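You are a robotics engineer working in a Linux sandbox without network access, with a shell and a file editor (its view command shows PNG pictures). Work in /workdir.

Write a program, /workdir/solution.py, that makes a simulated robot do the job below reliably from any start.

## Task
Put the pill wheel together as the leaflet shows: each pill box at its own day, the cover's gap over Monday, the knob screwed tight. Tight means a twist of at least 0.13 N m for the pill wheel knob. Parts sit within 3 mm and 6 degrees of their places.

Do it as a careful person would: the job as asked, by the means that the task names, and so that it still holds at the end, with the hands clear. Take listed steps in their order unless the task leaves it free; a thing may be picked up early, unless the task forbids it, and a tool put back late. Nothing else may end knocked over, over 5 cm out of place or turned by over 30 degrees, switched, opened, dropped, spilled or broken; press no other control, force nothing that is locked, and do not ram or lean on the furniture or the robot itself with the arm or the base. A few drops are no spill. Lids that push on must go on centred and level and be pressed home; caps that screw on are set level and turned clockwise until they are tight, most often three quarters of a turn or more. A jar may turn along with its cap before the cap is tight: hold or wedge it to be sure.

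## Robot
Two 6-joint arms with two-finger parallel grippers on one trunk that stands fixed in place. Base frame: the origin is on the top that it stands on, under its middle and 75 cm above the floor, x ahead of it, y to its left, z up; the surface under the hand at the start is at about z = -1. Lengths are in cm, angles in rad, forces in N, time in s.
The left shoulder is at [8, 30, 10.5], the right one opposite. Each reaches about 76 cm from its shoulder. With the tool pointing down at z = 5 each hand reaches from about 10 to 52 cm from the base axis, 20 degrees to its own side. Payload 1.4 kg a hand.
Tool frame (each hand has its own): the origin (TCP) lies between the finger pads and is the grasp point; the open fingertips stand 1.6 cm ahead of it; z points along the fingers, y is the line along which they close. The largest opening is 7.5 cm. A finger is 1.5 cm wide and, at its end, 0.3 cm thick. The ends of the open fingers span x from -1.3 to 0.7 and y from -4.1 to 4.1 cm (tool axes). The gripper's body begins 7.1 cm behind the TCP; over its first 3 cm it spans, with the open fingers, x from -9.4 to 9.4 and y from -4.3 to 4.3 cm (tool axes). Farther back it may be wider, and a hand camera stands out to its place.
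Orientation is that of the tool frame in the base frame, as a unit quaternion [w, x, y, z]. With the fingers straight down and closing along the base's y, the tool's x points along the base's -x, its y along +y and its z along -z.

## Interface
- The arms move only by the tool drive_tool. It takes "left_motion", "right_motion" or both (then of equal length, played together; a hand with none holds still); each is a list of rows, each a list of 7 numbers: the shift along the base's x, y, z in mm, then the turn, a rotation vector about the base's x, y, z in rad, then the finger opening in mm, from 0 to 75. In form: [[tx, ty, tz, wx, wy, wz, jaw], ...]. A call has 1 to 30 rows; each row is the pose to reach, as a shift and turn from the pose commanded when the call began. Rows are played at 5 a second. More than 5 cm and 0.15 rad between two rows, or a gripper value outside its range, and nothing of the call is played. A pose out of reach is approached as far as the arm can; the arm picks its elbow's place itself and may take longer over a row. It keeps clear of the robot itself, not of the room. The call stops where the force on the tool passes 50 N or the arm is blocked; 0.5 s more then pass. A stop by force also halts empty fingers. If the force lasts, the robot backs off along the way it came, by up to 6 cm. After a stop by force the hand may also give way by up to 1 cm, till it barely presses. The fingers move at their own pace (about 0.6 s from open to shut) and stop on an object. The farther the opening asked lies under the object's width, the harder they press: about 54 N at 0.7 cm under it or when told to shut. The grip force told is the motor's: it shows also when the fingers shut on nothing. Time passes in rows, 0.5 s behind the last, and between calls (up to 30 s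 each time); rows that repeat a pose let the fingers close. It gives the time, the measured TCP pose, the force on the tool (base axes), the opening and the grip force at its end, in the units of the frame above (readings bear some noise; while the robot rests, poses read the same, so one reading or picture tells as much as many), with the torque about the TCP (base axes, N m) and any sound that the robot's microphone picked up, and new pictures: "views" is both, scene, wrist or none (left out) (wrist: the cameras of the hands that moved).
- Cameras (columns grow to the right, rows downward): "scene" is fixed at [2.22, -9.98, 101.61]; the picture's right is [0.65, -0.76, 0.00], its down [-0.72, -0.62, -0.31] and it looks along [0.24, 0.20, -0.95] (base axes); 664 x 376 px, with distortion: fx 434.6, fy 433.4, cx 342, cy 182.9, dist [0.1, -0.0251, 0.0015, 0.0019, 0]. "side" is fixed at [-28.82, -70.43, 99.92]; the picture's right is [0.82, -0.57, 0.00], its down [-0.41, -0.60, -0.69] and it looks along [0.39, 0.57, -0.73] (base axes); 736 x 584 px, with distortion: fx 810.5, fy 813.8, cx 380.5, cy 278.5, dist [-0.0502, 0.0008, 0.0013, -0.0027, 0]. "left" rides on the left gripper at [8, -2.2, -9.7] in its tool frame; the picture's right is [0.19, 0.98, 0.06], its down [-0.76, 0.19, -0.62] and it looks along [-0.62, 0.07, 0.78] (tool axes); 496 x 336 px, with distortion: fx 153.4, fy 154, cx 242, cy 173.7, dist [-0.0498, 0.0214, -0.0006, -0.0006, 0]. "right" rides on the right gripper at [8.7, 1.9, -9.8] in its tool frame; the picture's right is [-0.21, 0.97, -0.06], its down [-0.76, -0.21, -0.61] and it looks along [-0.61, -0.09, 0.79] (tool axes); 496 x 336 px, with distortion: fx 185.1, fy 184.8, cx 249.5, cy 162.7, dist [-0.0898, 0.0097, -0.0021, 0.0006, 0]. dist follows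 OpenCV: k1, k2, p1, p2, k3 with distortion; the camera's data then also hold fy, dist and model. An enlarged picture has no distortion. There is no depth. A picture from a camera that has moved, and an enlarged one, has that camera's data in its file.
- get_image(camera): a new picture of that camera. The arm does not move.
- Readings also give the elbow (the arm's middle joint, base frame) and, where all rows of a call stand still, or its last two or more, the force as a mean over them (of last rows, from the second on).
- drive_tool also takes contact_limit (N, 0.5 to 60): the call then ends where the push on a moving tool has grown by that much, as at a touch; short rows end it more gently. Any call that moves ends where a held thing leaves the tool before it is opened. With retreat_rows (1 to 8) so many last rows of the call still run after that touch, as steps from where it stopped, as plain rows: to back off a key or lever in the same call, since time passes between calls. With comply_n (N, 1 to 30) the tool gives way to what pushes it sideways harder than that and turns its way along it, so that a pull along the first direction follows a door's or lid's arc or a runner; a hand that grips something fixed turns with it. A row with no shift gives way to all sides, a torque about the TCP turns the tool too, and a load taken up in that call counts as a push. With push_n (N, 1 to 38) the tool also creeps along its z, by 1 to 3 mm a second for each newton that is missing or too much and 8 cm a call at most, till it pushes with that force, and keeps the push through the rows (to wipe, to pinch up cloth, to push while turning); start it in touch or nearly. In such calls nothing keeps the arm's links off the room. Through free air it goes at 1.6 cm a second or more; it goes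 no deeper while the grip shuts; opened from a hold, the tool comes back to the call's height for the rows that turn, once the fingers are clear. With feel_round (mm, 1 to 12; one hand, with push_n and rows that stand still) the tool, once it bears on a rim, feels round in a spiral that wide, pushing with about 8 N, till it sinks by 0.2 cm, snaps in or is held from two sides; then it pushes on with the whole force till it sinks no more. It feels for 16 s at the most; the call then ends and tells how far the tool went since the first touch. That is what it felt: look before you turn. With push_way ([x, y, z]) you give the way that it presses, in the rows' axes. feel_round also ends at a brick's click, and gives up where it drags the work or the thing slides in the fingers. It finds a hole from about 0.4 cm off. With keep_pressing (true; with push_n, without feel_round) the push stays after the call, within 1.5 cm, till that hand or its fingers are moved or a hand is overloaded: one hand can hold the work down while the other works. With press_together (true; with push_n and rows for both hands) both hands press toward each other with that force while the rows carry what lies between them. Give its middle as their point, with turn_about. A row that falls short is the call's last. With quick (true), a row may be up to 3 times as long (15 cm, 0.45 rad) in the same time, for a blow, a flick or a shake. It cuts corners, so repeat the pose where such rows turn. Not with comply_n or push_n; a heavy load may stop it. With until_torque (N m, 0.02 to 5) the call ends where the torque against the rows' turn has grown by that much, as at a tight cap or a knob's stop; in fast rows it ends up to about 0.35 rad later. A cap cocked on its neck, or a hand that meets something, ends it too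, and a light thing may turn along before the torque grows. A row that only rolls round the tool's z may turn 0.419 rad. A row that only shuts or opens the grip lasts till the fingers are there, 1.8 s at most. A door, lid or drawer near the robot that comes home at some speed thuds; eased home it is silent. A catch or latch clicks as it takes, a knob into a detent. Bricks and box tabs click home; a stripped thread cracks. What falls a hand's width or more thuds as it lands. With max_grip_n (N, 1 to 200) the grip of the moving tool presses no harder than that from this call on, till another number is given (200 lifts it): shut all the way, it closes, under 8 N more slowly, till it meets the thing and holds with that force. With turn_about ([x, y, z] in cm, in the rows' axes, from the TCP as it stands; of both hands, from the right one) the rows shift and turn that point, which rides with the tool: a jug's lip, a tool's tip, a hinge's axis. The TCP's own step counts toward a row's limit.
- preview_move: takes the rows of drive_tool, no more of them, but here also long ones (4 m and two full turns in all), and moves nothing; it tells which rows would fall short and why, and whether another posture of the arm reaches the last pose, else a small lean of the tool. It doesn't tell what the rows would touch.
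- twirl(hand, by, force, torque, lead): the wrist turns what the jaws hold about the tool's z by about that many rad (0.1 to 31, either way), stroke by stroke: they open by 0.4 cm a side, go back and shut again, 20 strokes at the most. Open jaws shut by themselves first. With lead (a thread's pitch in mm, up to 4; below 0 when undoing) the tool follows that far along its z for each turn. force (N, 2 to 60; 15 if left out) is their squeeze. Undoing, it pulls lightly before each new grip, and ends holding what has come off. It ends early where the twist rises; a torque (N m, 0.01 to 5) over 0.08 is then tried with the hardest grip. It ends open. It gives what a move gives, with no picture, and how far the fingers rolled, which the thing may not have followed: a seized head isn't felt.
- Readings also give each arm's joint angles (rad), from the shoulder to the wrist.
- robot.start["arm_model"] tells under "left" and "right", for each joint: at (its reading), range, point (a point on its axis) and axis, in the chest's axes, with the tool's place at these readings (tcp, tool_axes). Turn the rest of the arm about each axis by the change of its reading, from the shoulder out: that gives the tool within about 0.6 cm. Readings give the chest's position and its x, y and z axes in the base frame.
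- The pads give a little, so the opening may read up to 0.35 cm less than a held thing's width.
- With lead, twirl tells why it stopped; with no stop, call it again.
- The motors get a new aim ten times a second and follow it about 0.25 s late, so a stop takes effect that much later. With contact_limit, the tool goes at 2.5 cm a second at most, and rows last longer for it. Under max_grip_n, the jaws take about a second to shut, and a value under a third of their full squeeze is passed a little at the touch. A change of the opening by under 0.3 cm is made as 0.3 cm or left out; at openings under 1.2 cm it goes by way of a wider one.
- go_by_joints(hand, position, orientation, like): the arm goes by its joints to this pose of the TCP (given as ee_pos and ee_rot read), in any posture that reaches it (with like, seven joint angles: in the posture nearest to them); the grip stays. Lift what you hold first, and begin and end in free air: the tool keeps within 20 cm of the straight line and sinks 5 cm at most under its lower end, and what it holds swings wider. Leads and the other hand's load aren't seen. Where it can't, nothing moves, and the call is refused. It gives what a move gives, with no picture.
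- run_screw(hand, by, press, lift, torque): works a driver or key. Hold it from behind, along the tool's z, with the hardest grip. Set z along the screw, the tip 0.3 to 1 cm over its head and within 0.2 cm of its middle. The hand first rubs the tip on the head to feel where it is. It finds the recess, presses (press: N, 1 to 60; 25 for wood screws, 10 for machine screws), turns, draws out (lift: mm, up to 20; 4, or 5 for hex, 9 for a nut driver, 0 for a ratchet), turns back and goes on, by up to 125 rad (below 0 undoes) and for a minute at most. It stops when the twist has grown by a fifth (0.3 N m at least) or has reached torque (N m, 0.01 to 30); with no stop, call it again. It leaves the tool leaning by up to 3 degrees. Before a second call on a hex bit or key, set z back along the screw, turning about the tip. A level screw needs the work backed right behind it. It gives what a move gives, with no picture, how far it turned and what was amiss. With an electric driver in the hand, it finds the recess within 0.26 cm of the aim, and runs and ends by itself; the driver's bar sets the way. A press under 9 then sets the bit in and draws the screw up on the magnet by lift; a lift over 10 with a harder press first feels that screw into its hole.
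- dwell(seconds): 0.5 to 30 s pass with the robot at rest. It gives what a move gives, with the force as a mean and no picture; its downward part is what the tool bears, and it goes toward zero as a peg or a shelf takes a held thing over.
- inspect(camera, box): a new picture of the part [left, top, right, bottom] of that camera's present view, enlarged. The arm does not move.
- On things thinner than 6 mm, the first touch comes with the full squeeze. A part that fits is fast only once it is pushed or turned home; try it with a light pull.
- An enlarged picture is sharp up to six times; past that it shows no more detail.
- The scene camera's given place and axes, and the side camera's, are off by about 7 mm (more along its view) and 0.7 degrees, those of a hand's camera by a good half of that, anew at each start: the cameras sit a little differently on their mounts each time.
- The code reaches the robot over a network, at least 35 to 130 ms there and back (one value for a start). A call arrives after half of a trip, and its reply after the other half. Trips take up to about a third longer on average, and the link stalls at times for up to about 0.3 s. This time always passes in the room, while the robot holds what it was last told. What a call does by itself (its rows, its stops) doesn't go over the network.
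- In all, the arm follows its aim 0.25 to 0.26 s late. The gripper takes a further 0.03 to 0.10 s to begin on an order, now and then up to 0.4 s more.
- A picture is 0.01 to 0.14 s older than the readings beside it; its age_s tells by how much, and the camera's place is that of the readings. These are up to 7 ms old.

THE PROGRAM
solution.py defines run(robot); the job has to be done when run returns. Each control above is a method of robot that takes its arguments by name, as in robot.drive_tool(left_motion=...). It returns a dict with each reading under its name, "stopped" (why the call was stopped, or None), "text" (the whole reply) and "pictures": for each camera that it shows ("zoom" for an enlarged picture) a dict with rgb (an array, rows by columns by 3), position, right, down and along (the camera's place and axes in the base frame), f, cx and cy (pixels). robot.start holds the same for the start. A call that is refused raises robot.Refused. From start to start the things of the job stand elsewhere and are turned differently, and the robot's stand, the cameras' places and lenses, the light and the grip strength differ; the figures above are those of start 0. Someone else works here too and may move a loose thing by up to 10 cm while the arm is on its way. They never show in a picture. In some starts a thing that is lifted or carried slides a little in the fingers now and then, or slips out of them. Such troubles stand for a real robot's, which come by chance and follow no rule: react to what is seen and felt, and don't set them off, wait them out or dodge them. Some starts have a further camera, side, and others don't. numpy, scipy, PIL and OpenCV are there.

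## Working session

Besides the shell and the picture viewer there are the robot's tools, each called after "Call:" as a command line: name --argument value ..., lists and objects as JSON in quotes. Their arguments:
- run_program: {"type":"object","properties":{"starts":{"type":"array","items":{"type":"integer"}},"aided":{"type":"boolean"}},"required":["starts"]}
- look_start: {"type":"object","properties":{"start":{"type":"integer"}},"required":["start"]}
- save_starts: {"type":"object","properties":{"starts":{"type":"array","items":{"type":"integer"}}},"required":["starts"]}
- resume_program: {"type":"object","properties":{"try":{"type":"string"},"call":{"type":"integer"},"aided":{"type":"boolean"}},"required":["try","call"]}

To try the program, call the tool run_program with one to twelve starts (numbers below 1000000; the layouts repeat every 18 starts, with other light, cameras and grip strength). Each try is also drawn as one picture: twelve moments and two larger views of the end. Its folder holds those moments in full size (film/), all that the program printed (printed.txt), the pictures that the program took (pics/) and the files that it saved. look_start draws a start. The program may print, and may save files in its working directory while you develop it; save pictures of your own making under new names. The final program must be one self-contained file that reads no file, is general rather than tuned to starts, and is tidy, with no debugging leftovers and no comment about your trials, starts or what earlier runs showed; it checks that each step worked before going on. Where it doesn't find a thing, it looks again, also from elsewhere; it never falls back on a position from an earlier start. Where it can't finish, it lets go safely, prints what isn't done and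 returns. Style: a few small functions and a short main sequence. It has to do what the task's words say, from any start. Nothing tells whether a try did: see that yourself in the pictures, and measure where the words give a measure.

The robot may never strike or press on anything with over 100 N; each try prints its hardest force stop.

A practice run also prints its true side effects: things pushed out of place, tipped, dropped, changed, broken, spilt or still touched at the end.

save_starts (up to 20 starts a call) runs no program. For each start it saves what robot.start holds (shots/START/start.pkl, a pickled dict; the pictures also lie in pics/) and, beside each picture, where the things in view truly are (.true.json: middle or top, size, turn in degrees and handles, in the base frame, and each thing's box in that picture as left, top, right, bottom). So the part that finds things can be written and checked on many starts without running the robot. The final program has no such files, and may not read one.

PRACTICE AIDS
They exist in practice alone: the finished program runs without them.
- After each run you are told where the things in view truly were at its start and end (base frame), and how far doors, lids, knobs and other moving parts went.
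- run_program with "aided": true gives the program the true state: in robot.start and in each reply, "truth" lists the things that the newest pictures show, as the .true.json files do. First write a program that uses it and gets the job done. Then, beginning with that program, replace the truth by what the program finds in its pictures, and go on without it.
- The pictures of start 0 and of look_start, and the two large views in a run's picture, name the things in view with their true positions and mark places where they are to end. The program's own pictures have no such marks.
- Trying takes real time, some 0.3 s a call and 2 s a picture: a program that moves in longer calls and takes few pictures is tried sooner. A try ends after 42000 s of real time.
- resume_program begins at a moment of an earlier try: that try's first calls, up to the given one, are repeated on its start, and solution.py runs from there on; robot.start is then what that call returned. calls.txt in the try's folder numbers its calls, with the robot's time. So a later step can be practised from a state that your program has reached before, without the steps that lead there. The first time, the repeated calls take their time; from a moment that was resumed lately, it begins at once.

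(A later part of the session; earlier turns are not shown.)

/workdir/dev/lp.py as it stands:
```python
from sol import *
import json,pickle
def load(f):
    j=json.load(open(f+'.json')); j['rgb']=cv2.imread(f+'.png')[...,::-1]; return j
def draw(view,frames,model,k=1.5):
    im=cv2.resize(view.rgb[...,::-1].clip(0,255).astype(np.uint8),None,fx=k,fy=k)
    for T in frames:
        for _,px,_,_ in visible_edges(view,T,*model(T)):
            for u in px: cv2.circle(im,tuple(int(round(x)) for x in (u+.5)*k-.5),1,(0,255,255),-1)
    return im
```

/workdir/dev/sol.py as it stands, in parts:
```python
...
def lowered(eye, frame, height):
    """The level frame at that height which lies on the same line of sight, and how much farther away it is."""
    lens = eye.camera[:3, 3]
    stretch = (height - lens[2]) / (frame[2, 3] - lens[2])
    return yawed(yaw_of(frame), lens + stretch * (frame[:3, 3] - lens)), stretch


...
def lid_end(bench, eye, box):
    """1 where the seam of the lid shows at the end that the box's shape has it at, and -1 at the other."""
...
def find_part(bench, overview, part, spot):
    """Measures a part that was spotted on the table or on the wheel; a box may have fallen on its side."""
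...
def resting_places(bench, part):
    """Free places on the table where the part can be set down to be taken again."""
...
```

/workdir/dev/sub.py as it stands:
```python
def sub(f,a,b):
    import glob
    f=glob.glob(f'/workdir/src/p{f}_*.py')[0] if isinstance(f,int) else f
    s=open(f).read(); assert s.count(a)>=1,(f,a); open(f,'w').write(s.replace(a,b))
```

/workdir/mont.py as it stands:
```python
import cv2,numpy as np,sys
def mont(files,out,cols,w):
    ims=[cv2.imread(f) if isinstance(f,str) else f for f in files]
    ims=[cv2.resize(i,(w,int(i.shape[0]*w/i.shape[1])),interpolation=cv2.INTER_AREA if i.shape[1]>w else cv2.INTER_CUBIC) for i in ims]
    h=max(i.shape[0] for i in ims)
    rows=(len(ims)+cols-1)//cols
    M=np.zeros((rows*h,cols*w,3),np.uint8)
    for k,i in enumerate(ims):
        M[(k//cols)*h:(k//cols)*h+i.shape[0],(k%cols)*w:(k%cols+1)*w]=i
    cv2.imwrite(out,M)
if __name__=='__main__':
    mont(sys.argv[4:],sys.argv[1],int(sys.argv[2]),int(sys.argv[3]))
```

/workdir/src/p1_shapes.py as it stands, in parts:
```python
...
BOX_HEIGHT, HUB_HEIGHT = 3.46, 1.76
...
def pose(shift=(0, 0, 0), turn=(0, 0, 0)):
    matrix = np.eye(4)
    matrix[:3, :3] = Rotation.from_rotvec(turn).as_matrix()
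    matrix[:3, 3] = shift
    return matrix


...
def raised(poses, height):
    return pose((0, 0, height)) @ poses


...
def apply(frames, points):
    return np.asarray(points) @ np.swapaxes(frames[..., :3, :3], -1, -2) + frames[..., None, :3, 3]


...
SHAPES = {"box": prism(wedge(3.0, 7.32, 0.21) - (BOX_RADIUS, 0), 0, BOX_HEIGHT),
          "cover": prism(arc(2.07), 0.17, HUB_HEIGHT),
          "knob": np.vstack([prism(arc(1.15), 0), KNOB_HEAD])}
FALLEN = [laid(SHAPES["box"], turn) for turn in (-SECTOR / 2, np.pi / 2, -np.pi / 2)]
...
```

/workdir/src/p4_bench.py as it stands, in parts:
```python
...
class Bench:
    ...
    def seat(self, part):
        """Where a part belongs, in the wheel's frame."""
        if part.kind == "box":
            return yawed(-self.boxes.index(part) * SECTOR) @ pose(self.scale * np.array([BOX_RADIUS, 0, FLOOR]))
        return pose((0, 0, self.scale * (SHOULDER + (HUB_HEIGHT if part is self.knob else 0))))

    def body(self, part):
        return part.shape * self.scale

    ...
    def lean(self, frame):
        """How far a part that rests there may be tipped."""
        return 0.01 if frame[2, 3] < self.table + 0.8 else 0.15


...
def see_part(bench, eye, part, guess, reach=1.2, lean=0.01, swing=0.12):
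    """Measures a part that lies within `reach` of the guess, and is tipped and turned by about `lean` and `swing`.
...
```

```bash
cd /workdir && cat src/p2_vision.py src/p3_arm.py
```

```text
# ---------------------------------------------------------------- fitting outlines to pictures

def chroma(rgb):
    logs = np.log(np.asarray(rgb, np.float32) + 15)
    return logs - logs.mean(-1, keepdims=True)


def like(colour):
    """A cue: a function of the pixels that is higher inside an outline than outside."""
    return lambda rgb: -1.6 * norm(chroma(rgb) - chroma(colour), axis=-1)


def pale(rgb):
    return np.log(rgb.min(-1) + 40)


def not_pale(rgb):
    return -pale(rgb)


def dark(rgb):
    return -np.log(rgb.max(-1) + 10)


class View:
    """A picture, and the camera pose that came with it."""

    def __init__(self, picture):
        self.rgb = cv2.GaussianBlur(np.asarray(picture["rgb"], np.float32), (0, 0), 0.8)
        self.size = np.array(self.rgb.shape[1::-1])
        self.focal, self.centre = picture["f"], np.array([picture["cx"], picture["cy"]])
        axes = np.transpose([picture["right"], picture["down"], picture["along"]])
        self.pose = pose(picture["position"], Rotation.from_matrix(axes).as_rotvec())

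    def project(self, frame, points):
        seen = apply(frame, points)
        return seen[..., :2] / np.maximum(seen[..., 2:], 0.5) * self.focal + self.centre

    def shows(self, pixels):
        return ((pixels > 3) & (pixels < self.size - 4)).all(-1)


class Eye:
    """A camera that sits on its mount."""

    def __init__(self, robot, name):
        self.robot, self.name = robot, name
        self.lens = View(robot.start["pictures"][name])
        self.mount = self.lens.pose

    @property
    def camera(self):
        return self.mount

    def look(self, points=None):
        """A new picture without distortion, of the region round these points or of all in view."""
        size = self.lens.size
        pixels = np.array([(0, 0), size]) if points is None else self.lens.project(inv(self.camera), points)
        low = np.clip(pixels.min(0), 0, size - 40)
        high = np.clip(pixels.max(0), low + 40, size)
        return View(self.robot.inspect(camera=self.name, box=[int(v) for v in (*low, *high)])["pictures"]["zoom"])

    def screens(self):
        """What always stands in its view, as convex bodies in the camera's frame."""
        return []


def sample(image, pixels):
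    return cv2.remap(image, pixels.astype(np.float32), None, cv2.INTER_LINEAR, borderMode=cv2.BORDER_REPLICATE)


def along(corners, step=0.3, longest=np.inf):
    """Points and tangents round a closed outline, leaving out sides wider than `longest`."""
    points, tangents = [], []
    for a, b in zip(corners, np.roll(corners, -1, 0)):
        if norm((b - a)[:2]) < longest:
            count = max(1, int(norm(b - a) / step))
            points += [a + (b - a) * (i + 0.75) / (count + 0.5) for i in range(count)]
            tangents += [(b - a) / norm(b - a)] * count
    return np.array(points), np.array(tangents)


def silhouette(body, frame, step=0.15, longest=np.inf):
    seen = apply(frame, body)
    return along(body[ConvexHull(seen[:, :2] / np.maximum(seen[:, 2:], 0.5)).vertices[::-1]], step, longest)


def hidden(points, bodies):
    """Which points lie behind one of the convex bodies; all in the camera's frame."""
    covered = np.zeros(len(points), bool)
    for body in bodies:
        planes = ConvexHull(body).equations
        far, near = points @ planes[:, :3].T + planes[:, 3], planes[:, 3]
        crossing = far / (far - near + 1e-12)
        enters = np.where(far > near, crossing, 0).max(1).clip(0)
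        covered |= enters < np.where(far < near, crossing, 1).min(1).clip(max=1) - 0.003
    return covered


def wheel_edges(scale, frame, days):
    """Edge groups of the wheel's base, each (points, tangents, cue), for its empty days."""
    edges = [(*along(apply(yawed(-day * SECTOR), LABEL * scale), 0.2), not_pale) for day in range(7)]
    edges += [(*along(apply(yawed(-day * SECTOR), POCKET * scale), 0.4), not_pale) for day in days]
    return edges + [(*silhouette(PLATE * scale, frame, 0.6), pale)]


def cover_edges(scale, frame, cue):
    hub = SHAPES["cover"] * scale
    edges = [(*silhouette(bar * scale, frame), cue) for bar in COVER_BARS]
    rim = np.vstack([arc(7.64, 0.55, 2 * np.pi - 0.55, 80), arc(7.31, 2 * np.pi - 0.55, 0.55, 80)])
    edges.append((*along(prism(rim, 0.3) * scale, 0.5), pale))
    shown = [~hidden(apply(frame, points), [apply(frame, hub * 1.05)]) for points, _, _ in edges]
    edges = [(points[keep], tangents[keep], cue) for (points, tangents, cue), keep in zip(edges, shown)]
    return edges + [(*silhouette(hub, frame), pale)]


def knob_edges(scale, frame, cue):
    """The outline of each piece, where no other piece lies before or behind it."""
    edges = []
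    for piece in KNOB_PIECES:
        points, tangents = silhouette(piece * scale, frame, 0.1)
        others = [apply(frame, other * scale) for other in KNOB_PIECES if other is not piece]
        keep = ~hidden(2 * apply(frame, points), others)
        edges.append((points[keep], tangents[keep], cue))
    return edges


def shade(view, frame, body, colour):
    """How a body of about that colour shows in this picture; the colour itself where it doesn't show."""
    cue, inside = like(colour), np.linspace(body.mean(0), body, 6)[1:-1]
    rgb = sample(view.rgb, view.project(frame, inside)).reshape(-1, 3)
    shown = np.median(rgb[np.argsort(-cue(rgb))[:len(rgb) // 3]], 0)
    return shown if cue(shown) > 0.7 * cue(WHITE) else colour


def part_edges(part, scale, view, frame):
    cue = like(shade(view, frame, part.shape * scale, part.colour))
    if part.kind == "box":
        return [(*silhouette(part.shape * scale, frame), cue)]
    return (cover_edges if part.kind == "cover" else knob_edges)(scale, frame, cue)


def finger_edges(gap):
    (tip, back, front, thin), (root, back2, front2, thick) = FINGER[:2]
    rim = np.array([(front2, thick, root), (front, thin, tip), (front, 0, tip), (back, 0, tip), (back2, 0, root)])
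    rim += (0, gap / 2, 0)
    return [(*along(corners, 0.12, 3.0), dark) for corners in (rim, rim[::-1] * (1, -1, 1))]


def visible_edges(view, frame, edges, screens):
    """For each edge group: its points in sight, their pixels, outward normals and the cue."""
    covered = hidden(apply(frame, np.vstack([group[0] for group in edges])), screens)
    for points, tangents, cue in edges:
        pixels = view.project(frame, points)
        ahead = view.project(frame, points + 0.01 * tangents) - pixels
        normals = ahead[:, ::-1] * (-1, 1) / (norm(ahead, axis=1, keepdims=True) + 1e-12)
        keep, covered = view.shows(pixels) & ~covered[:len(points)], covered[len(points):]
        if keep.any():
            yield points[keep], pixels[keep], normals[keep], cue


def find_edges(view, pixels, normals, cue, reach):
    """The likeliest edge within `reach` pixels along each normal, and how clear it is (0 to 1)."""
    steps = np.arange(-reach - 3, reach + 3.01, 0.5)
    line = pixels[:, None] + steps[:, None] * normals[:, None]
    across = normals[:, None, ::-1] * (1, -1)
    profile = np.mean([sample(view.rgb, line + k * across) for k in (-1.5, 0, 1.5)], 0)
    slope = norm(gaussian_filter1d(profile, 1.2, axis=1, order=1), axis=2)
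    before, here, after, steps = slope[:, 4:-6], slope[:, 5:-5], slope[:, 6:-4], steps[5:-5]
    level = cue(profile)
    drop = (level[:, :-10] - level[:, 10:]) * ((here >= before) & (here >= after))
    best = np.arange(len(pixels)), (drop * np.sqrt(here) * np.exp(-0.5 * (steps / reach) ** 2)).argmax(1)
    shift = steps[best[1]] + 0.25 * np.clip((before - after) / (before - 2 * here + after - 1e-9), -1, 1)[best]
    return pixels + shift[:, None] * normals, np.clip(drop[best] / 0.08 - 0.3, 0, 1)


def rough_fit(view, frame, model, reach, turns):
    """Slides the outline over the picture, by up to `reach` cm, to where it matches best."""
    per_cm = view.focal / frame[2, 3]
    blur = max(1.5, reach * per_cm / 14)
    shifts = np.array(list(product(np.linspace(-reach, reach, 31) * per_cm, repeat=2)))
    fields, tries = {}, []
    for turn in turns:
        turned, score = frame @ yawed(turn), np.zeros(len(shifts))
        for _, pixels, normals, cue in visible_edges(view, turned, *model(turned)):
            if cue not in fields:
                slope = np.dstack(np.gradient(cv2.GaussianBlur(cue(view.rgb), (0, 0), blur))[::-1])
                fields[cue] = slope / (norm(slope, axis=2, keepdims=True) + 0.05 / blur)
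            score -= (sample(fields[cue], pixels + shifts[:, None]) * normals).sum((1, 2))
        tries.append((score.max(), turned, shifts[score.argmax()]))
    _, turned, shift = max(tries, key=lambda entry: entry[0])
    return pose((*shift / per_cm, 0)) @ turned


def fit(view, guess, model, reach, spread, turns=(0,)):
    """Fits a model to a picture; gives its pose in the camera's frame and the share of edges found.

    model(frame) gives the edge groups and the bodies that may hide them; spread is how far
    the guess may be off along and about its own axes.
    """
    start = frame = rough_fit(view, guess, model, reach, turns)
    change, stiffness = np.zeros(6), np.diag(np.asarray(spread, float) ** -2)
    for width in (0.45, 0.35, 0.25, 0.17, 0.12, 0.08, 0.06):
        width = max(2.0, width * view.focal / frame[2, 3])
        groups = [(points, normals, *find_edges(view, pixels, normals, cue, width))
                  for points, pixels, normals, cue in visible_edges(view, frame, *model(frame))]
        if not groups:
            return guess, 0.0
        points, normals, targets, clarity = map(np.concatenate, zip(*groups))

        def misses(x):
            return ((view.project(start @ pose(x[:3], x[3:]), points) - targets) * normals).sum(1)

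        for tolerance in np.maximum(0.6, width / np.array([2, 3, 4])):
            miss = misses(change)
            slopes = np.array([(misses(change + 1e-5 * axis) - miss) / 1e-5 for axis in np.eye(6)])
            weighted = slopes * clarity / (tolerance + miss ** 2 / tolerance) ** 2
            change -= np.linalg.solve(weighted @ slopes.T + stiffness, weighted @ miss + stiffness @ change)
        frame = start @ pose(change[:3], change[3:])
    return frame, ((clarity > 0.3) & (abs(misses(change)) < width / 2)).sum() / max(len(points), 25)



def best_fit(view, guess, model, reach, spread, turns=(0,)):
    """Like fit; where that finds few edges, it also starts from nearer and from farther off."""
    fits = []
    for farther in np.array([0, -0.5, 0.5]) * reach / norm(guess[:3, 3]):
        fits.append(fit(view, pose(farther * guess[:3, 3]) @ guess, model, reach, spread, turns))
        if fits[-1][1] > 0.75:
            break
    return max(fits, key=lambda entry: entry[1])

# ---------------------------------------------------------------- an arm

SLOW = 0.12  # share of the full pace
LAG = np.array([7, 20, 15, 11, 9, 9]) / 1000  # about how far friction holds each joint behind its aim


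def damped(slopes, errors):
    """For each posture, the joint steps that best take its error away."""
    return np.linalg.solve(slopes @ slopes.swapaxes(1, 2) + 0.2 * np.eye(6), slopes @ errors[..., None])[..., 0]


class Arm(Eye):
    """Kinematics, hand camera and friction-compensated motion of one arm."""

    JOINTS = [0, 1, 3, 4, 5, 6]

    def __init__(self, robot, name):
        super().__init__(robot, name)
        model, chest = robot.start["arm_model"][name], np.array(robot.start["chest position"])
        self.zero, self.range, self.points, axes = (
            np.array(model[key])[self.JOINTS] for key in ("at", "range", "point", "axis"))
        self.points += chest
        self.axes = axes / norm(axes, axis=1, keepdims=True)
        self.home = pose(model["tcp"] + chest, Rotation.from_matrix(np.transpose(model["tool_axes"])).as_rotvec())
        self.foot = self.points[0, :2]
        self.bias = np.zeros(6)  # true joint angles less their readings
        self.lag = np.array([-LAG, LAG])  # going down, going up
        self.take(robot.start)
        self.aim, self.aim_known, self.jaw = self.q, False, 7.5
        self.mount = inv(self.tool) @ self.lens.pose
        self.load = self.hold = None  # the part in the fingers, and its pose in the tool's frame

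    def take(self, reply):
        """Takes over a reply; the joint angles are refined by the pose read with them."""
        w, *xyz = reply[self.name + "_ee_rot"]
        read = pose(reply[self.name + "_ee_pos"], Rotation.from_quat([*xyz, w]).as_rotvec())
        angles = np.array(reply[self.name + "_joint angles"])[self.JOINTS]
        tool, places, axes = self.chain(angles)
        weights = np.repeat([0.04, 0.6], 3)
        slopes = np.c_[np.cross(axes, tool[:3, 3] - places), axes] * weights
        self.reading = angles + np.linalg.solve(slopes @ slopes.T + np.eye(6), slopes @ (difference(read, tool) * weights))
        self.gap, self.reply = reply[self.name + "_finger_gap"], reply

    @property
    def q(self):
        return self.reading + self.bias

    @property
    def tool(self):
        return self.chain(self.q)[0]

    @property
    def camera(self):
        return self.tool @ self.mount

    def chain(self, q):
        """The tool's pose, and each joint's place and axis, for one or many postures."""
        frame, places, axes = np.broadcast_to(np.eye(4), (*q.shape[:-1], 4, 4)), [], []
        for angle, point, axis in zip(np.moveaxis(q - self.zero, -1, 0), self.points, self.axes):
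            places.append(frame[..., :3, :3] @ point + frame[..., :3, 3])
            axes.append(frame[..., :3, :3] @ axis)
            screw = np.zeros((4, 4))
            screw[:3, :3], screw[:3, 3] = np.cross(np.eye(3), axis), np.cross(point, axis)
            angle = np.asarray(angle)[..., None, None]
            frame = frame @ (np.eye(4) + np.sin(angle) * screw + (1 - np.cos(angle)) * (screw @ screw))
        return frame @ self.home, np.stack(places, -2), np.stack(axes, -2)

    def solve(self, goals, seed=None, margin=0.06):
        """Postures nearest to the goals, position first, and whether each goal is reached."""
        low, high = self.range.T + self.bias + [[margin], [-margin]]
        low[2] = 0.48 + margin  # short of a straight elbow
        q = np.zeros((len(goals), 6)) + ([0, 0.5, 1.4, 1.2, np.pi / 2, 0] if seed is None else seed)
        if seed is None:
            bearing = np.angle((goals[:, :2, 3] - self.foot) @ (1, 1j))
            roll = np.angle(goals[:, :2, 1] @ (1, 1j) * np.exp(-1j * (bearing + np.pi / 2)))
            q[:, 0], q[:, 5] = bearing * self.axes[0, 2], roll * self.axes[5, 2]
        weights = np.array([1, 1, 1, 4, 4, 4])
        for _ in range(12):
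            tool, places, axes = self.chain(q)
            error = difference(goals, tool) * weights
            slopes = np.concatenate([np.cross(axes, tool[:, None, :3, 3] - places), axes], 2) * weights
            step = damped(slopes, error)
            slopes[((q <= low) & (step < 0)) | ((q >= high) & (step > 0))] = 0
            step = damped(slopes, error)
            q = np.clip(q + step / np.maximum(1, abs(step).max(1, keepdims=True) / 0.5), low, high)
        return q, norm(error, axis=1) < 0.03

    def posture(self, goal):
        return self.solve(goal[None], self.q)[0][0]

    def between(self, a, b, pace=1.0):
        """Postures from a to b that lie a row apart."""
        tools = self.chain(np.linspace(a, b, 9))[0]
        steps = difference(tools[1:], tools[:-1])
        rows = 8 * max(norm(steps[:, :3], axis=1).max() / 4, norm(steps[:, 3:], axis=1).max() / 0.14)
        return list(np.linspace(a, b, 2 + int(rows / pace))[1:])

    def motion(self, aims):
        steps = difference(self.chain(aims)[0], self.chain(self.aim)[0]) * (10, 10, 10, 1, 1, 1)
        return {self.name + "_motion": np.c_[steps, np.full(len(aims), 10 * self.jaw)].tolist()}

    def keeps_clear(self, goal):
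        """Whether the tool can be at a pose without the arm meeting the robot's body."""
        verdict = self.robot.preview_move(**self.motion(self.solve(goal[None])[0] - self.bias))["text"]
        return "body" not in verdict or "no clear posture" not in verdict

    def drive(self, aims, **options):
        """Sends the motors through these aims, given as joint readings."""
        for first in range(0, len(aims), 21):
            part = np.array(aims[first:first + 21])
            self.take(self.robot.drive_tool(**self.motion(part), views="none", **options))
            self.aim = part[-1]
            stopped = self.reply["stopped"] or next((key for key in self.reply if "out of reach" in key), None)
            if stopped:
                self.aim, self.aim_known = self.reading, False
                self.load = None if "left the tool" in stopped else self.load
                raise Setback(f"the {self.name} arm was stopped: {stopped}")

    def follow(self, postures, pace=1.0):
        """Goes through the postures, each joint led by as much as its friction holds it back."""
        aims, here = [self.aim], self.reading
        for goal in np.asarray(postures) - self.bias:
            way = goal - here
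            lead = np.where(abs(way) < 0.0008, self.lag.mean(0), np.where(way > 0, self.lag[1], self.lag[0]))
            for row in self.between(here, goal, pace):
                aims += self.between(aims[-1], row + lead)
            here = goal
        self.drive(aims[1:] + aims[-1:] * 2)

    def feel_friction(self):
        """Turns all joints to and fro in free air, to find how far they trail and where the motors aim."""
        start, leads = self.q, []
        for step in (-0.05, 0):
            self.follow([start + step], 3 * SLOW)
            leads.append(self.aim - self.reading)
        error = np.mean(leads, 0) - self.lag.mean(0)
        self.aim, self.lag, self.aim_known = self.aim - error, leads - error, True

    def settle(self, target, learning):
        """Goes slowly to a posture in free air, and learns from how far each joint falls short."""
        way = target - self.q
        self.follow([target], SLOW)
        short = np.clip((target - self.q) * np.sign(way), -0.03, 0.005) * (abs(way) > 0.001)
        self.lag[(way > 0).astype(int), np.arange(6)] += learning * short * np.sign(way)
        self.lag = np.clip(self.lag, -2 * LAG, 2 * LAG)

    def move(self, goal, within=None):
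        """Goes slowly to a nearby pose; in free air it corrects till it is `within` that many cm."""
        target = self.posture(goal)
        if not within:
            return self.follow([target], SLOW)
        for _ in range(4):
            self.settle(target, 0.35)
            if norm(difference(self.chain(target)[0], self.tool) * (1, 1, 0.8, 6, 6, 12)) < within:
                return

    def reach_for(self, point):
        """The posture that brings the load to a point by the shoulder and the wrist's two bends alone."""
        q, joints = self.q, [1, 3, 4]
        for _ in range(3):
            tool, places, axes = self.chain(q)
            load = (tool @ self.hold)[:3, 3]
            q[joints] += np.linalg.solve(np.cross(axes[joints], load - places[joints]).T, point - load)
        return q

    def trim(self, point):
        """Bends the wrist till the shoulder alone would lower the load onto the point."""
        for slack in np.linspace(0.0014, 0.003, 10):
            way = (self.reach_for(point) - self.q) * (0, 0, 0, 1, 1, 0)
            way[abs(way) < slack] = 0
            if not way.any():
                return
            self.settle(self.q + way, 0.5)

    def set_jaw(self, opening, force=20):
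        self.jaw = float(np.clip(opening, 0, 7.5))
        self.drive([self.aim] * 4, max_grip_n=force)

    def screens(self):
        fingers = [finger_sections(self.gap, side, 0.12) for side in (1, -1)]
        bodies = [np.vstack(pair) for finger in fingers for pair in zip(finger, finger[1:])]
        return [apply(inv(self.mount), body) for body in bodies + [prism(rectangle(-9.4, 0.8, -5, 5), -6.5, -10)]]

    def outline(self, q, gap):
        """Points on the forearm, the wrist, the camera and the fingers, for each posture and opening."""
        tool, places, _ = self.chain(q)
        wrist = apply(tool, [(-4.4, 0, -16.6)])[:, 0]
        motors = np.stack([wrist, places[:, 3], wrist + 1.9 * (places[:, 4] - wrist)], 1)
        points = [np.linspace(places[:, 2], places[:, 3], 9, axis=1),
                  (motors[:, :, None] + prism(arc(4.0)[::8], -2.5)).reshape(len(q), 18, 3),
                  apply(tool @ self.mount, list(product((-1.5, 1.5), (-1.5, 1.5), (-2.6, 0.2))))]
        for side in (1, -1):
            sections = finger_sections(0, side)
            finger = np.vstack([a + (b - a) * t for a, b in zip(sections, sections[1:]) for t in (0, 0.25, 0.5, 0.75)])
            points.append(apply(tool, finger) + side * np.reshape(gap, (-1, 1, 1)) / 2 * tool[:, None, :3, 1])
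        return np.concatenate(points, 1)
```

```bash
cd /workdir && diff /tmp/src_031/p5_survey.py src/p5_survey.py; cat dev/t_fall.py; cat dbg.py 2>/dev/null || ls; cat build.sh; cat dev/mkresume.py; ls dev
```

```text
116a117,125
> def monday(bench, overview):
>     """The wheel's frame, turned by whole days till the labels have their days' hues."""
>     label = prism(arc(8.62, -0.17, 0.17, 15), FLOOR) * bench.scale
>     frames = [bench.wheel @ yawed(-day * SECTOR) for day in range(7)]
>     seen = tint([overview.colour(apply(frame, label)) for frame in frames], bench.white)
>     errors = [np.angle(np.roll(seen, -day) / tint(list(DAYS.values()))) for day in range(7)]
>     return frames[np.cos(errors).sum(1).argmax()]
> 
> 
128c137
<             bench.wheel, stretch = lowered(overview.eye, bench.wheel, bench.table)
---
>             bench.wheel, stretch = lowered(overview.eye, monday(bench, overview), bench.table)
135a145,155
> def lid_end(bench, eye, box):
>     """1 where the seam of the lid shows at the end that the box's shape has it at, and -1 at the other."""
>     view, frame = eye.look(apply(box.pose, bench.body(box))), inv(eye.camera) @ box.pose
>     bottom, top = np.split(bench.body(box), 2)
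>     lines = along(bottom)[0][:, None] + np.linspace(0.1, 0.9, 50)[:, None] * (top[0] - bottom[0])
>     lines = lines[~hidden(apply(frame, lines[:, 25]), [apply(frame, bench.body(box))])]
>     profile = sample(view.rgb, view.project(frame, lines)).sum((0, 2))
>     crease = abs(np.diff(gaussian_filter1d(profile, 1), 2))
>     return 1 if crease[-14:-2].sum() > crease[2:14].sum() else -1
> 
> 
137c157
<     """Measures a part that was spotted on the table or on the wheel."""
---
>     """Measures a part that was spotted on the table or on the wheel; a box may have fallen on its side."""
141,142c161,165
<     see_part(bench, overview.eye, part, guess, 0.8, bench.lean(guess), np.pi)
<     part.pose = lowered(overview.eye, part.pose, support)[0]
---
>     best = 0.55
>     for side, fallen in [(0, 0), (0, 1), (1, 1), (2, 1)] if part.kind == "box" else [(0, 0)]:
>         with suppress(Setback):
>             candidate = replace(part, side=side, fallen=fallen)
>             score = see_part(bench, overview.eye, candidate, guess, 0.8, bench.lean(guess), np.pi) - 0.2 * fallen
from ms import *
from multiprocessing import Pool
def seam(v,frame,body):
    bottom, top = np.split(body, 2)
    lines = along(bottom)[0][:, None] + np.linspace(0.1, 0.9, 50)[:, None] * (top[0] - bottom[0])
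    lines = lines[~hidden(apply(frame, lines[:, 25]), [apply(frame, body)])]
    profile = sample(v.rgb, v.project(frame, lines)).sum((0, 2))
    crease = abs(np.diff(gaussian_filter1d(profile, 1), 2))
    return crease[-14:-2].sum()/crease[2:14].sum()
def job(m):
    v=view_of(m); name,kind,col,sc=m['what']; o=[]; ims=[]
    for side,fallen in [(0,0),(0,1),(1,1),(2,1)]:
        p=Part(name,kind,DAYS[name.split()[0]],side=side,fallen=fallen)
        model=lambda f:(part_edges(p,sc,v,f),[np.float64(b) for b in m['screens']]+[apply(f,b) for b in m['bodies']])
        f,s=best_fit(v,m['start'],model,*m['args']); o.append(f"{s:.2f}"+(f"({seam(v,f,p.shape*sc):.1f})" if s>.7 else '')); ims.append((s,draw(v,[f],model)))
    cv2.imwrite(f"/tmp/f_{m['run'][9:]}_{m['call']}.jpg",max(ims,key=lambda e:e[0])[1])
    return f"{m['run'][1:3]}/{m['run'][9:]}/{m['call']} {m['eye'][0]} {name[:3]} "+' '.join(o)
if __name__=='__main__':
    cv2.setNumThreads(1); D=[]
    for run in sorted(os.path.basename(p) for p in glob.glob('../runs/03[01]_*')):
        if run=='030_start46': continue
        ms=[m for m in measures(run) if m['what'][1]=='box' and len(m['args'][2])>20 and m['share']<0.8]
        D+=[m for m in ms if m['eye']=='scene'][:2]+[m for m in ms if m['eye']!='scene'][:2]
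    with Pool(2) as p: print(*p.map(job,D),sep='\n')
    r=[(m['eye'][0],seam(view_of(m),m['found'],SHAPES['box']*m['what'][3])) for run in RUNS[:4] for m in measures(run) if m['what'][1]=='box' and m['share']>.85 and m['args'][0]==1.6]
    print(np.round(np.percentile([x[1] for x in r],[0,5,25,50]),1),len(r))
__pycache__
build.sh
dev
lst.py
mont.py
pics
runs
shots
solution.py
src
start0
v
#!/bin/bash
cd /workdir; cat src/p[0-9]*.py > dev/sol.py; cp dev/sol.py solution.py
for h in "$@"; do cat dev/$h >> solution.py; done
python3 -m py_compile solution.py
import sys,base64,zlib
b=base64.b64encode(zlib.compress(open(sys.argv[1],'rb').read())).decode()
open('/workdir/dev/resume.py','w').write(f'''
import base64 as _b64, zlib as _zl
_ST=_pk.loads(_zl.decompress(_b64.b64decode("{b}")))
def _restore(robot):
    robot.start={{**_ST['start'],'pictures':{{c:{{**p,'rgb':np.zeros(p['rgb'],np.uint8)}} for c,p in _ST['pics'].items()}}}}
    b=Bench(robot); vars(b).update(_ST['bench']); _S['calls']=_ST['calls']; b.scene.mount=_ST['scene']; b.overview=Overview(b,b.scene); b.overview.white&=False
    for p,d in zip(b.parts,_ST['parts']): vars(p).update(d)
    for a,d,l in zip(b.arms,_ST['arms'],_ST['loads']):
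        vars(a).update(d); a.load=next((p for p in b.parts if p.name==l),None)
    return b
_run=lambda robot: _go(_restore(robot))
''')
a1.py
att.py
c10.pkl
c12.pkl
c7.pkl
dbg.py
e1.py
e2.py
fake.py
g1.py
g2.py
g3.py
g4.py
g5.py
kin.py
lg.sh
lp.py
mkresume.py
ms.py
resume.py
smoke.sh
sol.py
src_v1
sub.py
t_col.py
t_cov.py
t_cue.py
t_cue2.py
t_fall.py
t_knob.py
t_mon.py
t_mount.py
t_plan.py
t_re.py
t_read.py
t_show.py
t_sur.py
truthsurvey.py
vis0.py
x0.py
```

```bash
cd /workdir && cat dev/dbg.py dev/ms.py; cat dev/e1.py; ls /tmp/f_137* /tmp/f_50*; python3 mont.py v/a.jpg 3 500 /tmp/f_137_730.jpg /tmp/f_50_208.jpg /tmp/f_50_227.jpg
```

```text
# ======== dev hooks
import time as _t, pickle as _pk, os as _os, traceback as _tb
_F=open('log.txt','w'); _S=dict(n=0,calls=0,t=0,truth={},t0=_t.time(),bench=None)
_os.makedirs('fit',exist_ok=True)
def LOG(*a): print(f"[{_S['calls']} {_S['t']:.0f}s]",*a,file=_F,flush=True)
def V(x,n=1): return '('+' '.join(f'{v:.{n}f}' for v in np.ravel(x))+')'
def D6(a,b): return V(difference(a,b)*(10,10,10,57.3,57.3,57.3))
class _Rob:
    def __init__(s,r): s._r=r; s.start=r.start; s.Refused=r.Refused; s._see(r.start)
    def _see(s,o):
        _S['t']=o.get('t',_S['t'])
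        for t in o.get('truth',[]): _S['truth'][t['name']]=t
    def __getattr__(s,n):
        def f(**k):
            o=getattr(s._r,n)(**k); _S['calls']+=1; s._see(o)
            snd=[l for l in o['text'].split('\n') if not l.startswith(('t:','left_','right_','chest','every row')) and 'joints allow' not in l and n not in('inspect','get_image') and l.strip()]
            if o.get('stopped') or snd: LOG('!!',n,o.get('stopped'),snd)
            return o
        return f
_fit=fit
def fit(view,guess,model,*a,**k):
    fr,sh=_fit(view,guess,model,*a,**k); _S['share']=sh
    im=cv2.resize(view.rgb[...,::-1].clip(0,255).astype(np.uint8),None,fx=1.5,fy=1.5)
    for T,c in((guess,(255,0,255)),(fr,(0,255,0))):
        for _,px,_,_ in visible_edges(view,T,*model(T)):
            for u in px[::2 if T is guess else 1]: cv2.circle(im,tuple(int(round(x)) for x in (u+.5)*1.5-.5),1,c,-1)
    cv2.putText(im,f"{_S['calls']} {sh:.2f}",(5,25),0,.8,(0,0,255),2); cv2.imwrite(f"fit/{_S['calls']:03d}.jpg",im,[1,80])
    return fr,sh
def _wrap(name,after=None,before=None):
    g=globals()[name]
    def f(*a,**k):
        b=before(*a,**k) if before else None
        try: o=g(*a,**k)
        except Setback as e:
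            if not getattr(e,'seen',0): LOG('SETBACK',name,e,f"share {_S.get('share',0):.2f}"); e.seen=1
            raise
        if after: after(o,b,*a,**k)
        return o
    globals()[name]=f
def _sp(o,b,bench,arm,part,guess,*a,**k):
    S=bench.wheel@bench.seat(part)
    LOG('  see',arm.name[0],part.name[:3],f"{_S['share']:.2f}",'d',D6(part.pose,guess),*(['seat',D6(inv(S)@part.pose,np.eye(4))] if norm(S[:2,3]-part.pose[:2,3])<3 else ['z',V(part.pose[2,3]-bench.table,2)]))
_wrap('see_part',_sp)
_wrap('see_wheel',lambda o,b,bench,arm,*a,**k:LOG('  wheel',f"{_S['share']:.2f}",'d',D6(bench.wheel,b),*(['load',D6(inv(bench.wheel@bench.seat(arm.load))@arm.tool@arm.hold,np.eye(4))] if getattr(arm,"load",0) else [])),lambda bench,*a,**k:bench.wheel)
_wrap('find_mount',lambda o,b,arm:LOG('mount',arm.name,f"{_S['share']:.2f}",D6(arm.mount,b)),lambda arm:arm.mount)
_wrap('calibrate',lambda o,b,bench:LOG('calib',[V(a.bias*1000,0) for a in bench.arms],'table',V(bench.table,2),'dia',V(bench.scale*19.6,2),'wheel',V(bench.wheel[:2,3]),V((np.degrees(yaw_of(bench.wheel))+270)%360-180)))
def _state(bench):
    _pk.dump(dict(bench={k:v for k,v in vars(bench).items() if k in('table','scale','wheel','leaflet','ground','calibrated','white')},scene=bench.scene.mount,parts=[dict(vars(p)) for p in bench.parts],arms=[{k:v for k,v in vars(a).items() if k not in('robot','load','reply','lens','view')} for a in bench.arms],loads=[a.load and a.load.name for a in bench.arms],calls=_S['calls'],
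        pics={c:{**p,'rgb':p['rgb'].shape} for c,p in bench.robot.start['pictures'].items()},start={k:v for k,v in bench.robot.start.items() if k not in('pictures','truth')}),open(f"fit/state{_S['calls']:03d}.pkl",'wb'))
_wrap('plan',lambda o,b,bench,part,*a,**k:LOG('PLAN',part.name,o[0].name,'from',V(part.pose[:3,3]),'lean',V(180-np.degrees(tilt_of(o[1].pose)),0),'w',V(o[1].width),'to',V(o[2][:3,3]),o[3]),lambda bench,*a,**k:_state(bench))
_wrap('pick',lambda o,b,bench,arm,part,g:LOG('  picked gap',arm.gap,'grip',arm.reply[arm.name+'_grasp_force'],'hold',D6(arm.hold,inv(g.pose))))
_run=run
def run(robot):
    try: _run(_Rob(robot))
    except BaseException: LOG(_tb.format_exc()); print(_tb.format_exc().strip().split('\n')[-1][:150])
    LOG('END real',round(_t.time()-_S['t0']))
_J=open('joints.txt','w'); _drive=Arm.drive
def _dr(s,aims,**k):
    r=s.reading
    try: return _drive(s,aims,**k)
    finally: print(_S['calls'],s.name[0],len(aims),'moved',V((s.reading-r)*1000),'lead',V((s.aim-s.reading)*1000),'F',V(s.reply[s.name+'_wrist_force']),V(s.reply[s.name+'_torque'],2),file=_J,flush=True)
Arm.drive=_dr
_wrap('insert',lambda o,b,bench,arm,*a:(LOG('INSERTED',arm.load.name,_S['calls']-b),_state(bench)),lambda *a:_S['calls'])

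_wrap('find_parts',lambda o,b,bench:LOG('SURVEY wheel',V(bench.wheel[:2,3]),V((np.degrees(yaw_of(bench.wheel))+270)%360-180),'dia',V(bench.scale*19.6,2),*[p.name[:2]+('?' if p.pose is None else V([*p.pose[:2,3],np.degrees(yaw_of(p.pose))])) for p in bench.parts if not p.seated]))
_wrap('stroke',lambda o,b,arm,g,d,tw:LOG('STROKE gap',arm.gap,d,V(tw[b:],2),o),lambda arm,g,d,tw:len(tw))
_wrap('install',lambda o,b,bench,part:LOG('SEATED',part.name,D6(bench.offset(part),np.eye(4))))
_ls=least_squares
def least_squares(*a,**k):
    r=_ls(*a,**k); LOG('calib resid max',V(abs(r.fun).max()),'at',abs(r.fun).argmax(),'of',len(r.fun),'rms',V(r.fun[35:].std(),2)); return r
_ff=Arm.feel_friction
def _ff2(s):
    a=s.lag; _ff(s); LOG('friction',s.name,V(s.lag*1000,0))
Arm.feel_friction=_ff2
def _truth(bench):
    th=_S['truth']
    if not th: return
    T=lambda n:(lambda t:V([*t['centre'],t['yaw'],t['tilt']]))(th[n]) if n in th else '-'
    LOG('TRUTH  wheel',T('pill wheel base'),th.get('pill wheel base',{}).get('size',[0])[0],th.get('pill wheel base',{}).get('foot_top_z'),*[p.name[:2]+T(p.name.lower().replace('box','pill box') if p.kind=='box' else 'pill wheel '+p.name) for p in bench.parts if not p.seated])
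_wrap('find_parts',lambda o,b,bench:_truth(bench))
_wrap('lower',lambda o,b,bench,arm,m:LOG('LOWER',arm.load.name[:3],V(o*10),D6(inv(bench.wheel@bench.seat(arm.load))@arm.tool@arm.hold,np.eye(4)),'aim',V((inv(bench.seat(arm.load))@m)[:2,3]*10),'cam',V((inv(bench.wheel@m)@arm.camera)[:3,3],0),'L',V((arm.aim-arm.reading)[1]*1000,0)))
_wrap('misplaced',lambda o,b,bench,parts:LOG('MISPLACED',[p.name for p in o],*[D6(bench.offset(p),np.eye(4)) for p in parts if p.pose is not None]))
_M=open('measures.pkl','wb'); _me=measure; _sp0=see_part; _sw0=see_wheel
def see_part(bench,eye,part,*a,**k):
    _S['what']=(part.name,part.kind,part.colour,bench.scale); return _sp0(bench,eye,part,*a,**k)
def see_wheel(bench,*a,**k):
    _S['what']=('wheel','wheel',[d for d,b in enumerate(bench.boxes) if not b.seated],bench.scale); return _sw0(bench,*a,**k)
_lk=Eye.look
def _lk2(s,*a):
    _S['n']+=1; return _lk(s,*a)
Eye.look=_lk2
def measure(eye,guess,extent,edges,bodies,*a):
    o=_me(eye,guess,extent,edges,bodies,*a)
    _pk.dump(dict(call=_S['calls'],pic=_S['n'],what=_S['what'],eye=eye.name,start=inv(eye.camera)@guess,screens=[np.float32(b) for b in eye.screens()],bodies=[np.float32(b) for b in bodies],args=a,found=inv(eye.camera)@o[0],share=o[1]),_M); _M.flush()
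    return o
from lp import *
import glob,os
def measures(run):
    f=open(f'/workdir/runs/{run}/measures.pkl','rb')
    while True:
        try: m=pickle.load(f)
        except EOFError: return
        m['run']=run; yield m
def view_of(m):
    if m['run'] not in _Z: _Z[m['run']]=sorted(glob.glob(f"/workdir/runs/{m['run']}/pics/*_zoom.png"),key=lambda p:int(os.path.basename(p).split('_')[0]))
    z=_Z[m['run']]
    return View(load(z[m['pic']-1][:-4])) if m['pic']<=len(z) else None
_Z={}
RUNS=sorted(os.path.basename(p) for p in glob.glob('/workdir/runs/030_*'))
def _run(robot):
    b=Bench(robot)
    for _ in range(3):
        try: take_stock(b); calibrate(b); survey(b); break
        except Setback: pass
    _state(b)
/tmp/f_137_730.jpg
/tmp/f_137_737.jpg
/tmp/f_137_747.jpg
/tmp/f_137_755.jpg
/tmp/f_50_208.jpg
/tmp/f_50_227.jpg
/tmp/f_50_237.jpg
/tmp/f_50_39.jpg
/tmp/f_50_40.jpg
/tmp/f_50_41.jpg
```

View /workdir/v/a.jpg

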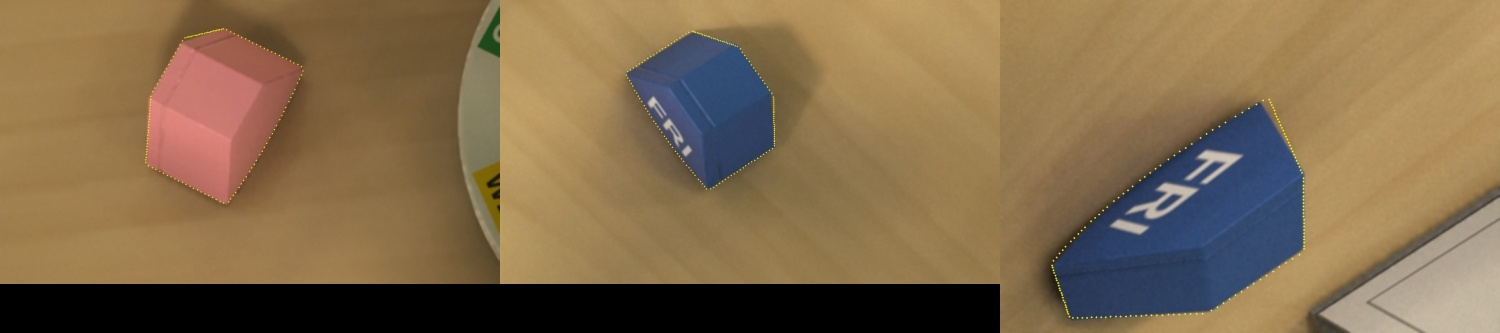

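```bash
cd /workdir && cat dev/sub.py && PYTHONPATH=dev:$PYTHONPATH python3 - <<'E'
from sub import sub
sub(1,"from dataclasses import dataclass, field","from dataclasses import dataclass, field, replace")
sub(1,"return FALLEN[self.side] * (1, self.fallen, 1) if self.fallen else SHAPES[self.kind]","return FALLEN[self.side] if self.fallen else SHAPES[self.kind]")
sub(2,"max(len(points), 25)\n\n\n\n","max(len(points), 25)\n\n\n")
sub(4,'''    def lean(self, frame):
        """How far a part that rests there may be tipped."""
        return 0.01 if frame[2, 3] < self.table + 0.8 else 0.15
''','''    def lean(self, part):
        """How far a part may be tipped where it rests."""
        return 0.15 if part.fallen or part.pose[2, 3] > self.table + 0.8 else 0.01
''')
sub(5,'''    best = 0.55
    for side, fallen in [(0, 0), (0, 1), (1, 1), (2, 1)] if part.kind == "box" else [(0, 0)]:
        with suppress(Setback):
            candidate = replace(part, side=side, fallen=fallen)
            score = see_part(bench, overview.eye, candidate, guess, 0.8, bench.lean(guess), np.pi) - 0.2 * fallen
    bench.ground.append(part.pose[:2, 3])
''','''    best = 0
    for side, fallen in [(0, 0), (0, 1), (1, 1), (2, 1)] if part.kind == "box" else [(0, 0)]:
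        candidate = replace(part, pose=guess, side=side, fallen=fallen)
        with suppress(Setback):
            score = see_part(bench, overview.eye, candidate, guess, 0.8, bench.lean(candidate), np.pi) - 0.1 * fallen
            if score > best:
                best, part.pose = score, lowered(overview.eye, candidate.pose, support)[0]
                part.side, part.fallen = side, fallen and lid_end(bench, overview.eye, candidate)
                bench.ground.append(part.pose[:2, 3])
        if best > 0.7:
            return
''')
sub(5,'''                with suppress(Setback):
                    find_part(bench, overview, part, spot)
''','''                find_part(bench, overview, part, spot)
''')
sub(5,'''        part.pose = None
''','''        part.pose, part.fallen = None, 0
''')
sub(6,'''    if part.kind == "box":  # from the inner side''','''    if part.fallen:  # from the bottom to the lid
        lines, tips = [((0, 0), np.pi / 2, BOX_HEIGHT, True)], 2.4
    elif part.kind == "box":  # from the inner side''')
sub(6,'''    seat = bench.wheel @ bench.seat(part)
    if part is bench.knob:
        return np.array([[raised(seat, height)''','''    seat = bench.wheel @ bench.seat(part)
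    if part.fallen:
        tipped = pose(turn=(1.1 * part.fallen, 0, 0))
        tipped = raised(tipped, -apply(tipped, bench.body(part))[:, 2].min())
        return np.array([[place @ tipped] for place in resting_places(bench, part)])
    if part is bench.knob:
        return np.array([[raised(seat, height)''')
sub(6,'"""For each way of seating the part, the poses that it goes through."""','"""For each way of seating the part, or of standing it up where it has fallen, the poses that it goes through."""')
sub(7,"1.6, bench.lean(planned), 0.24)","1.6, bench.lean(part), 0.24)")
sub(7,"0.8, bench.lean(part.pose))","0.8, bench.lean(part))")
E
grep -n "loose(" src/*.py
```

```text
def sub(f,a,b):
    import glob
    f=glob.glob(f'/workdir/src/p{f}_*.py')[0] if isinstance(f,int) else f
    s=open(f).read(); assert s.count(a)>=1,(f,a); open(f,'w').write(s.replace(a,b))
src/p4_bench.py:47:    def loose(self, but=None):
src/p4_bench.py:66:        bodies += [apply(part.pose, bench.body(part)) for part in bench.loose(but)]
src/p4_bench.py:69:        elif bench.cover in bench.loose(but):
src/p4_bench.py:160:    bodies = [apply(other.pose, bench.body(other)) for other in bench.loose(part)]
src/p5_survey.py:175:    for part in bench.loose():
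```

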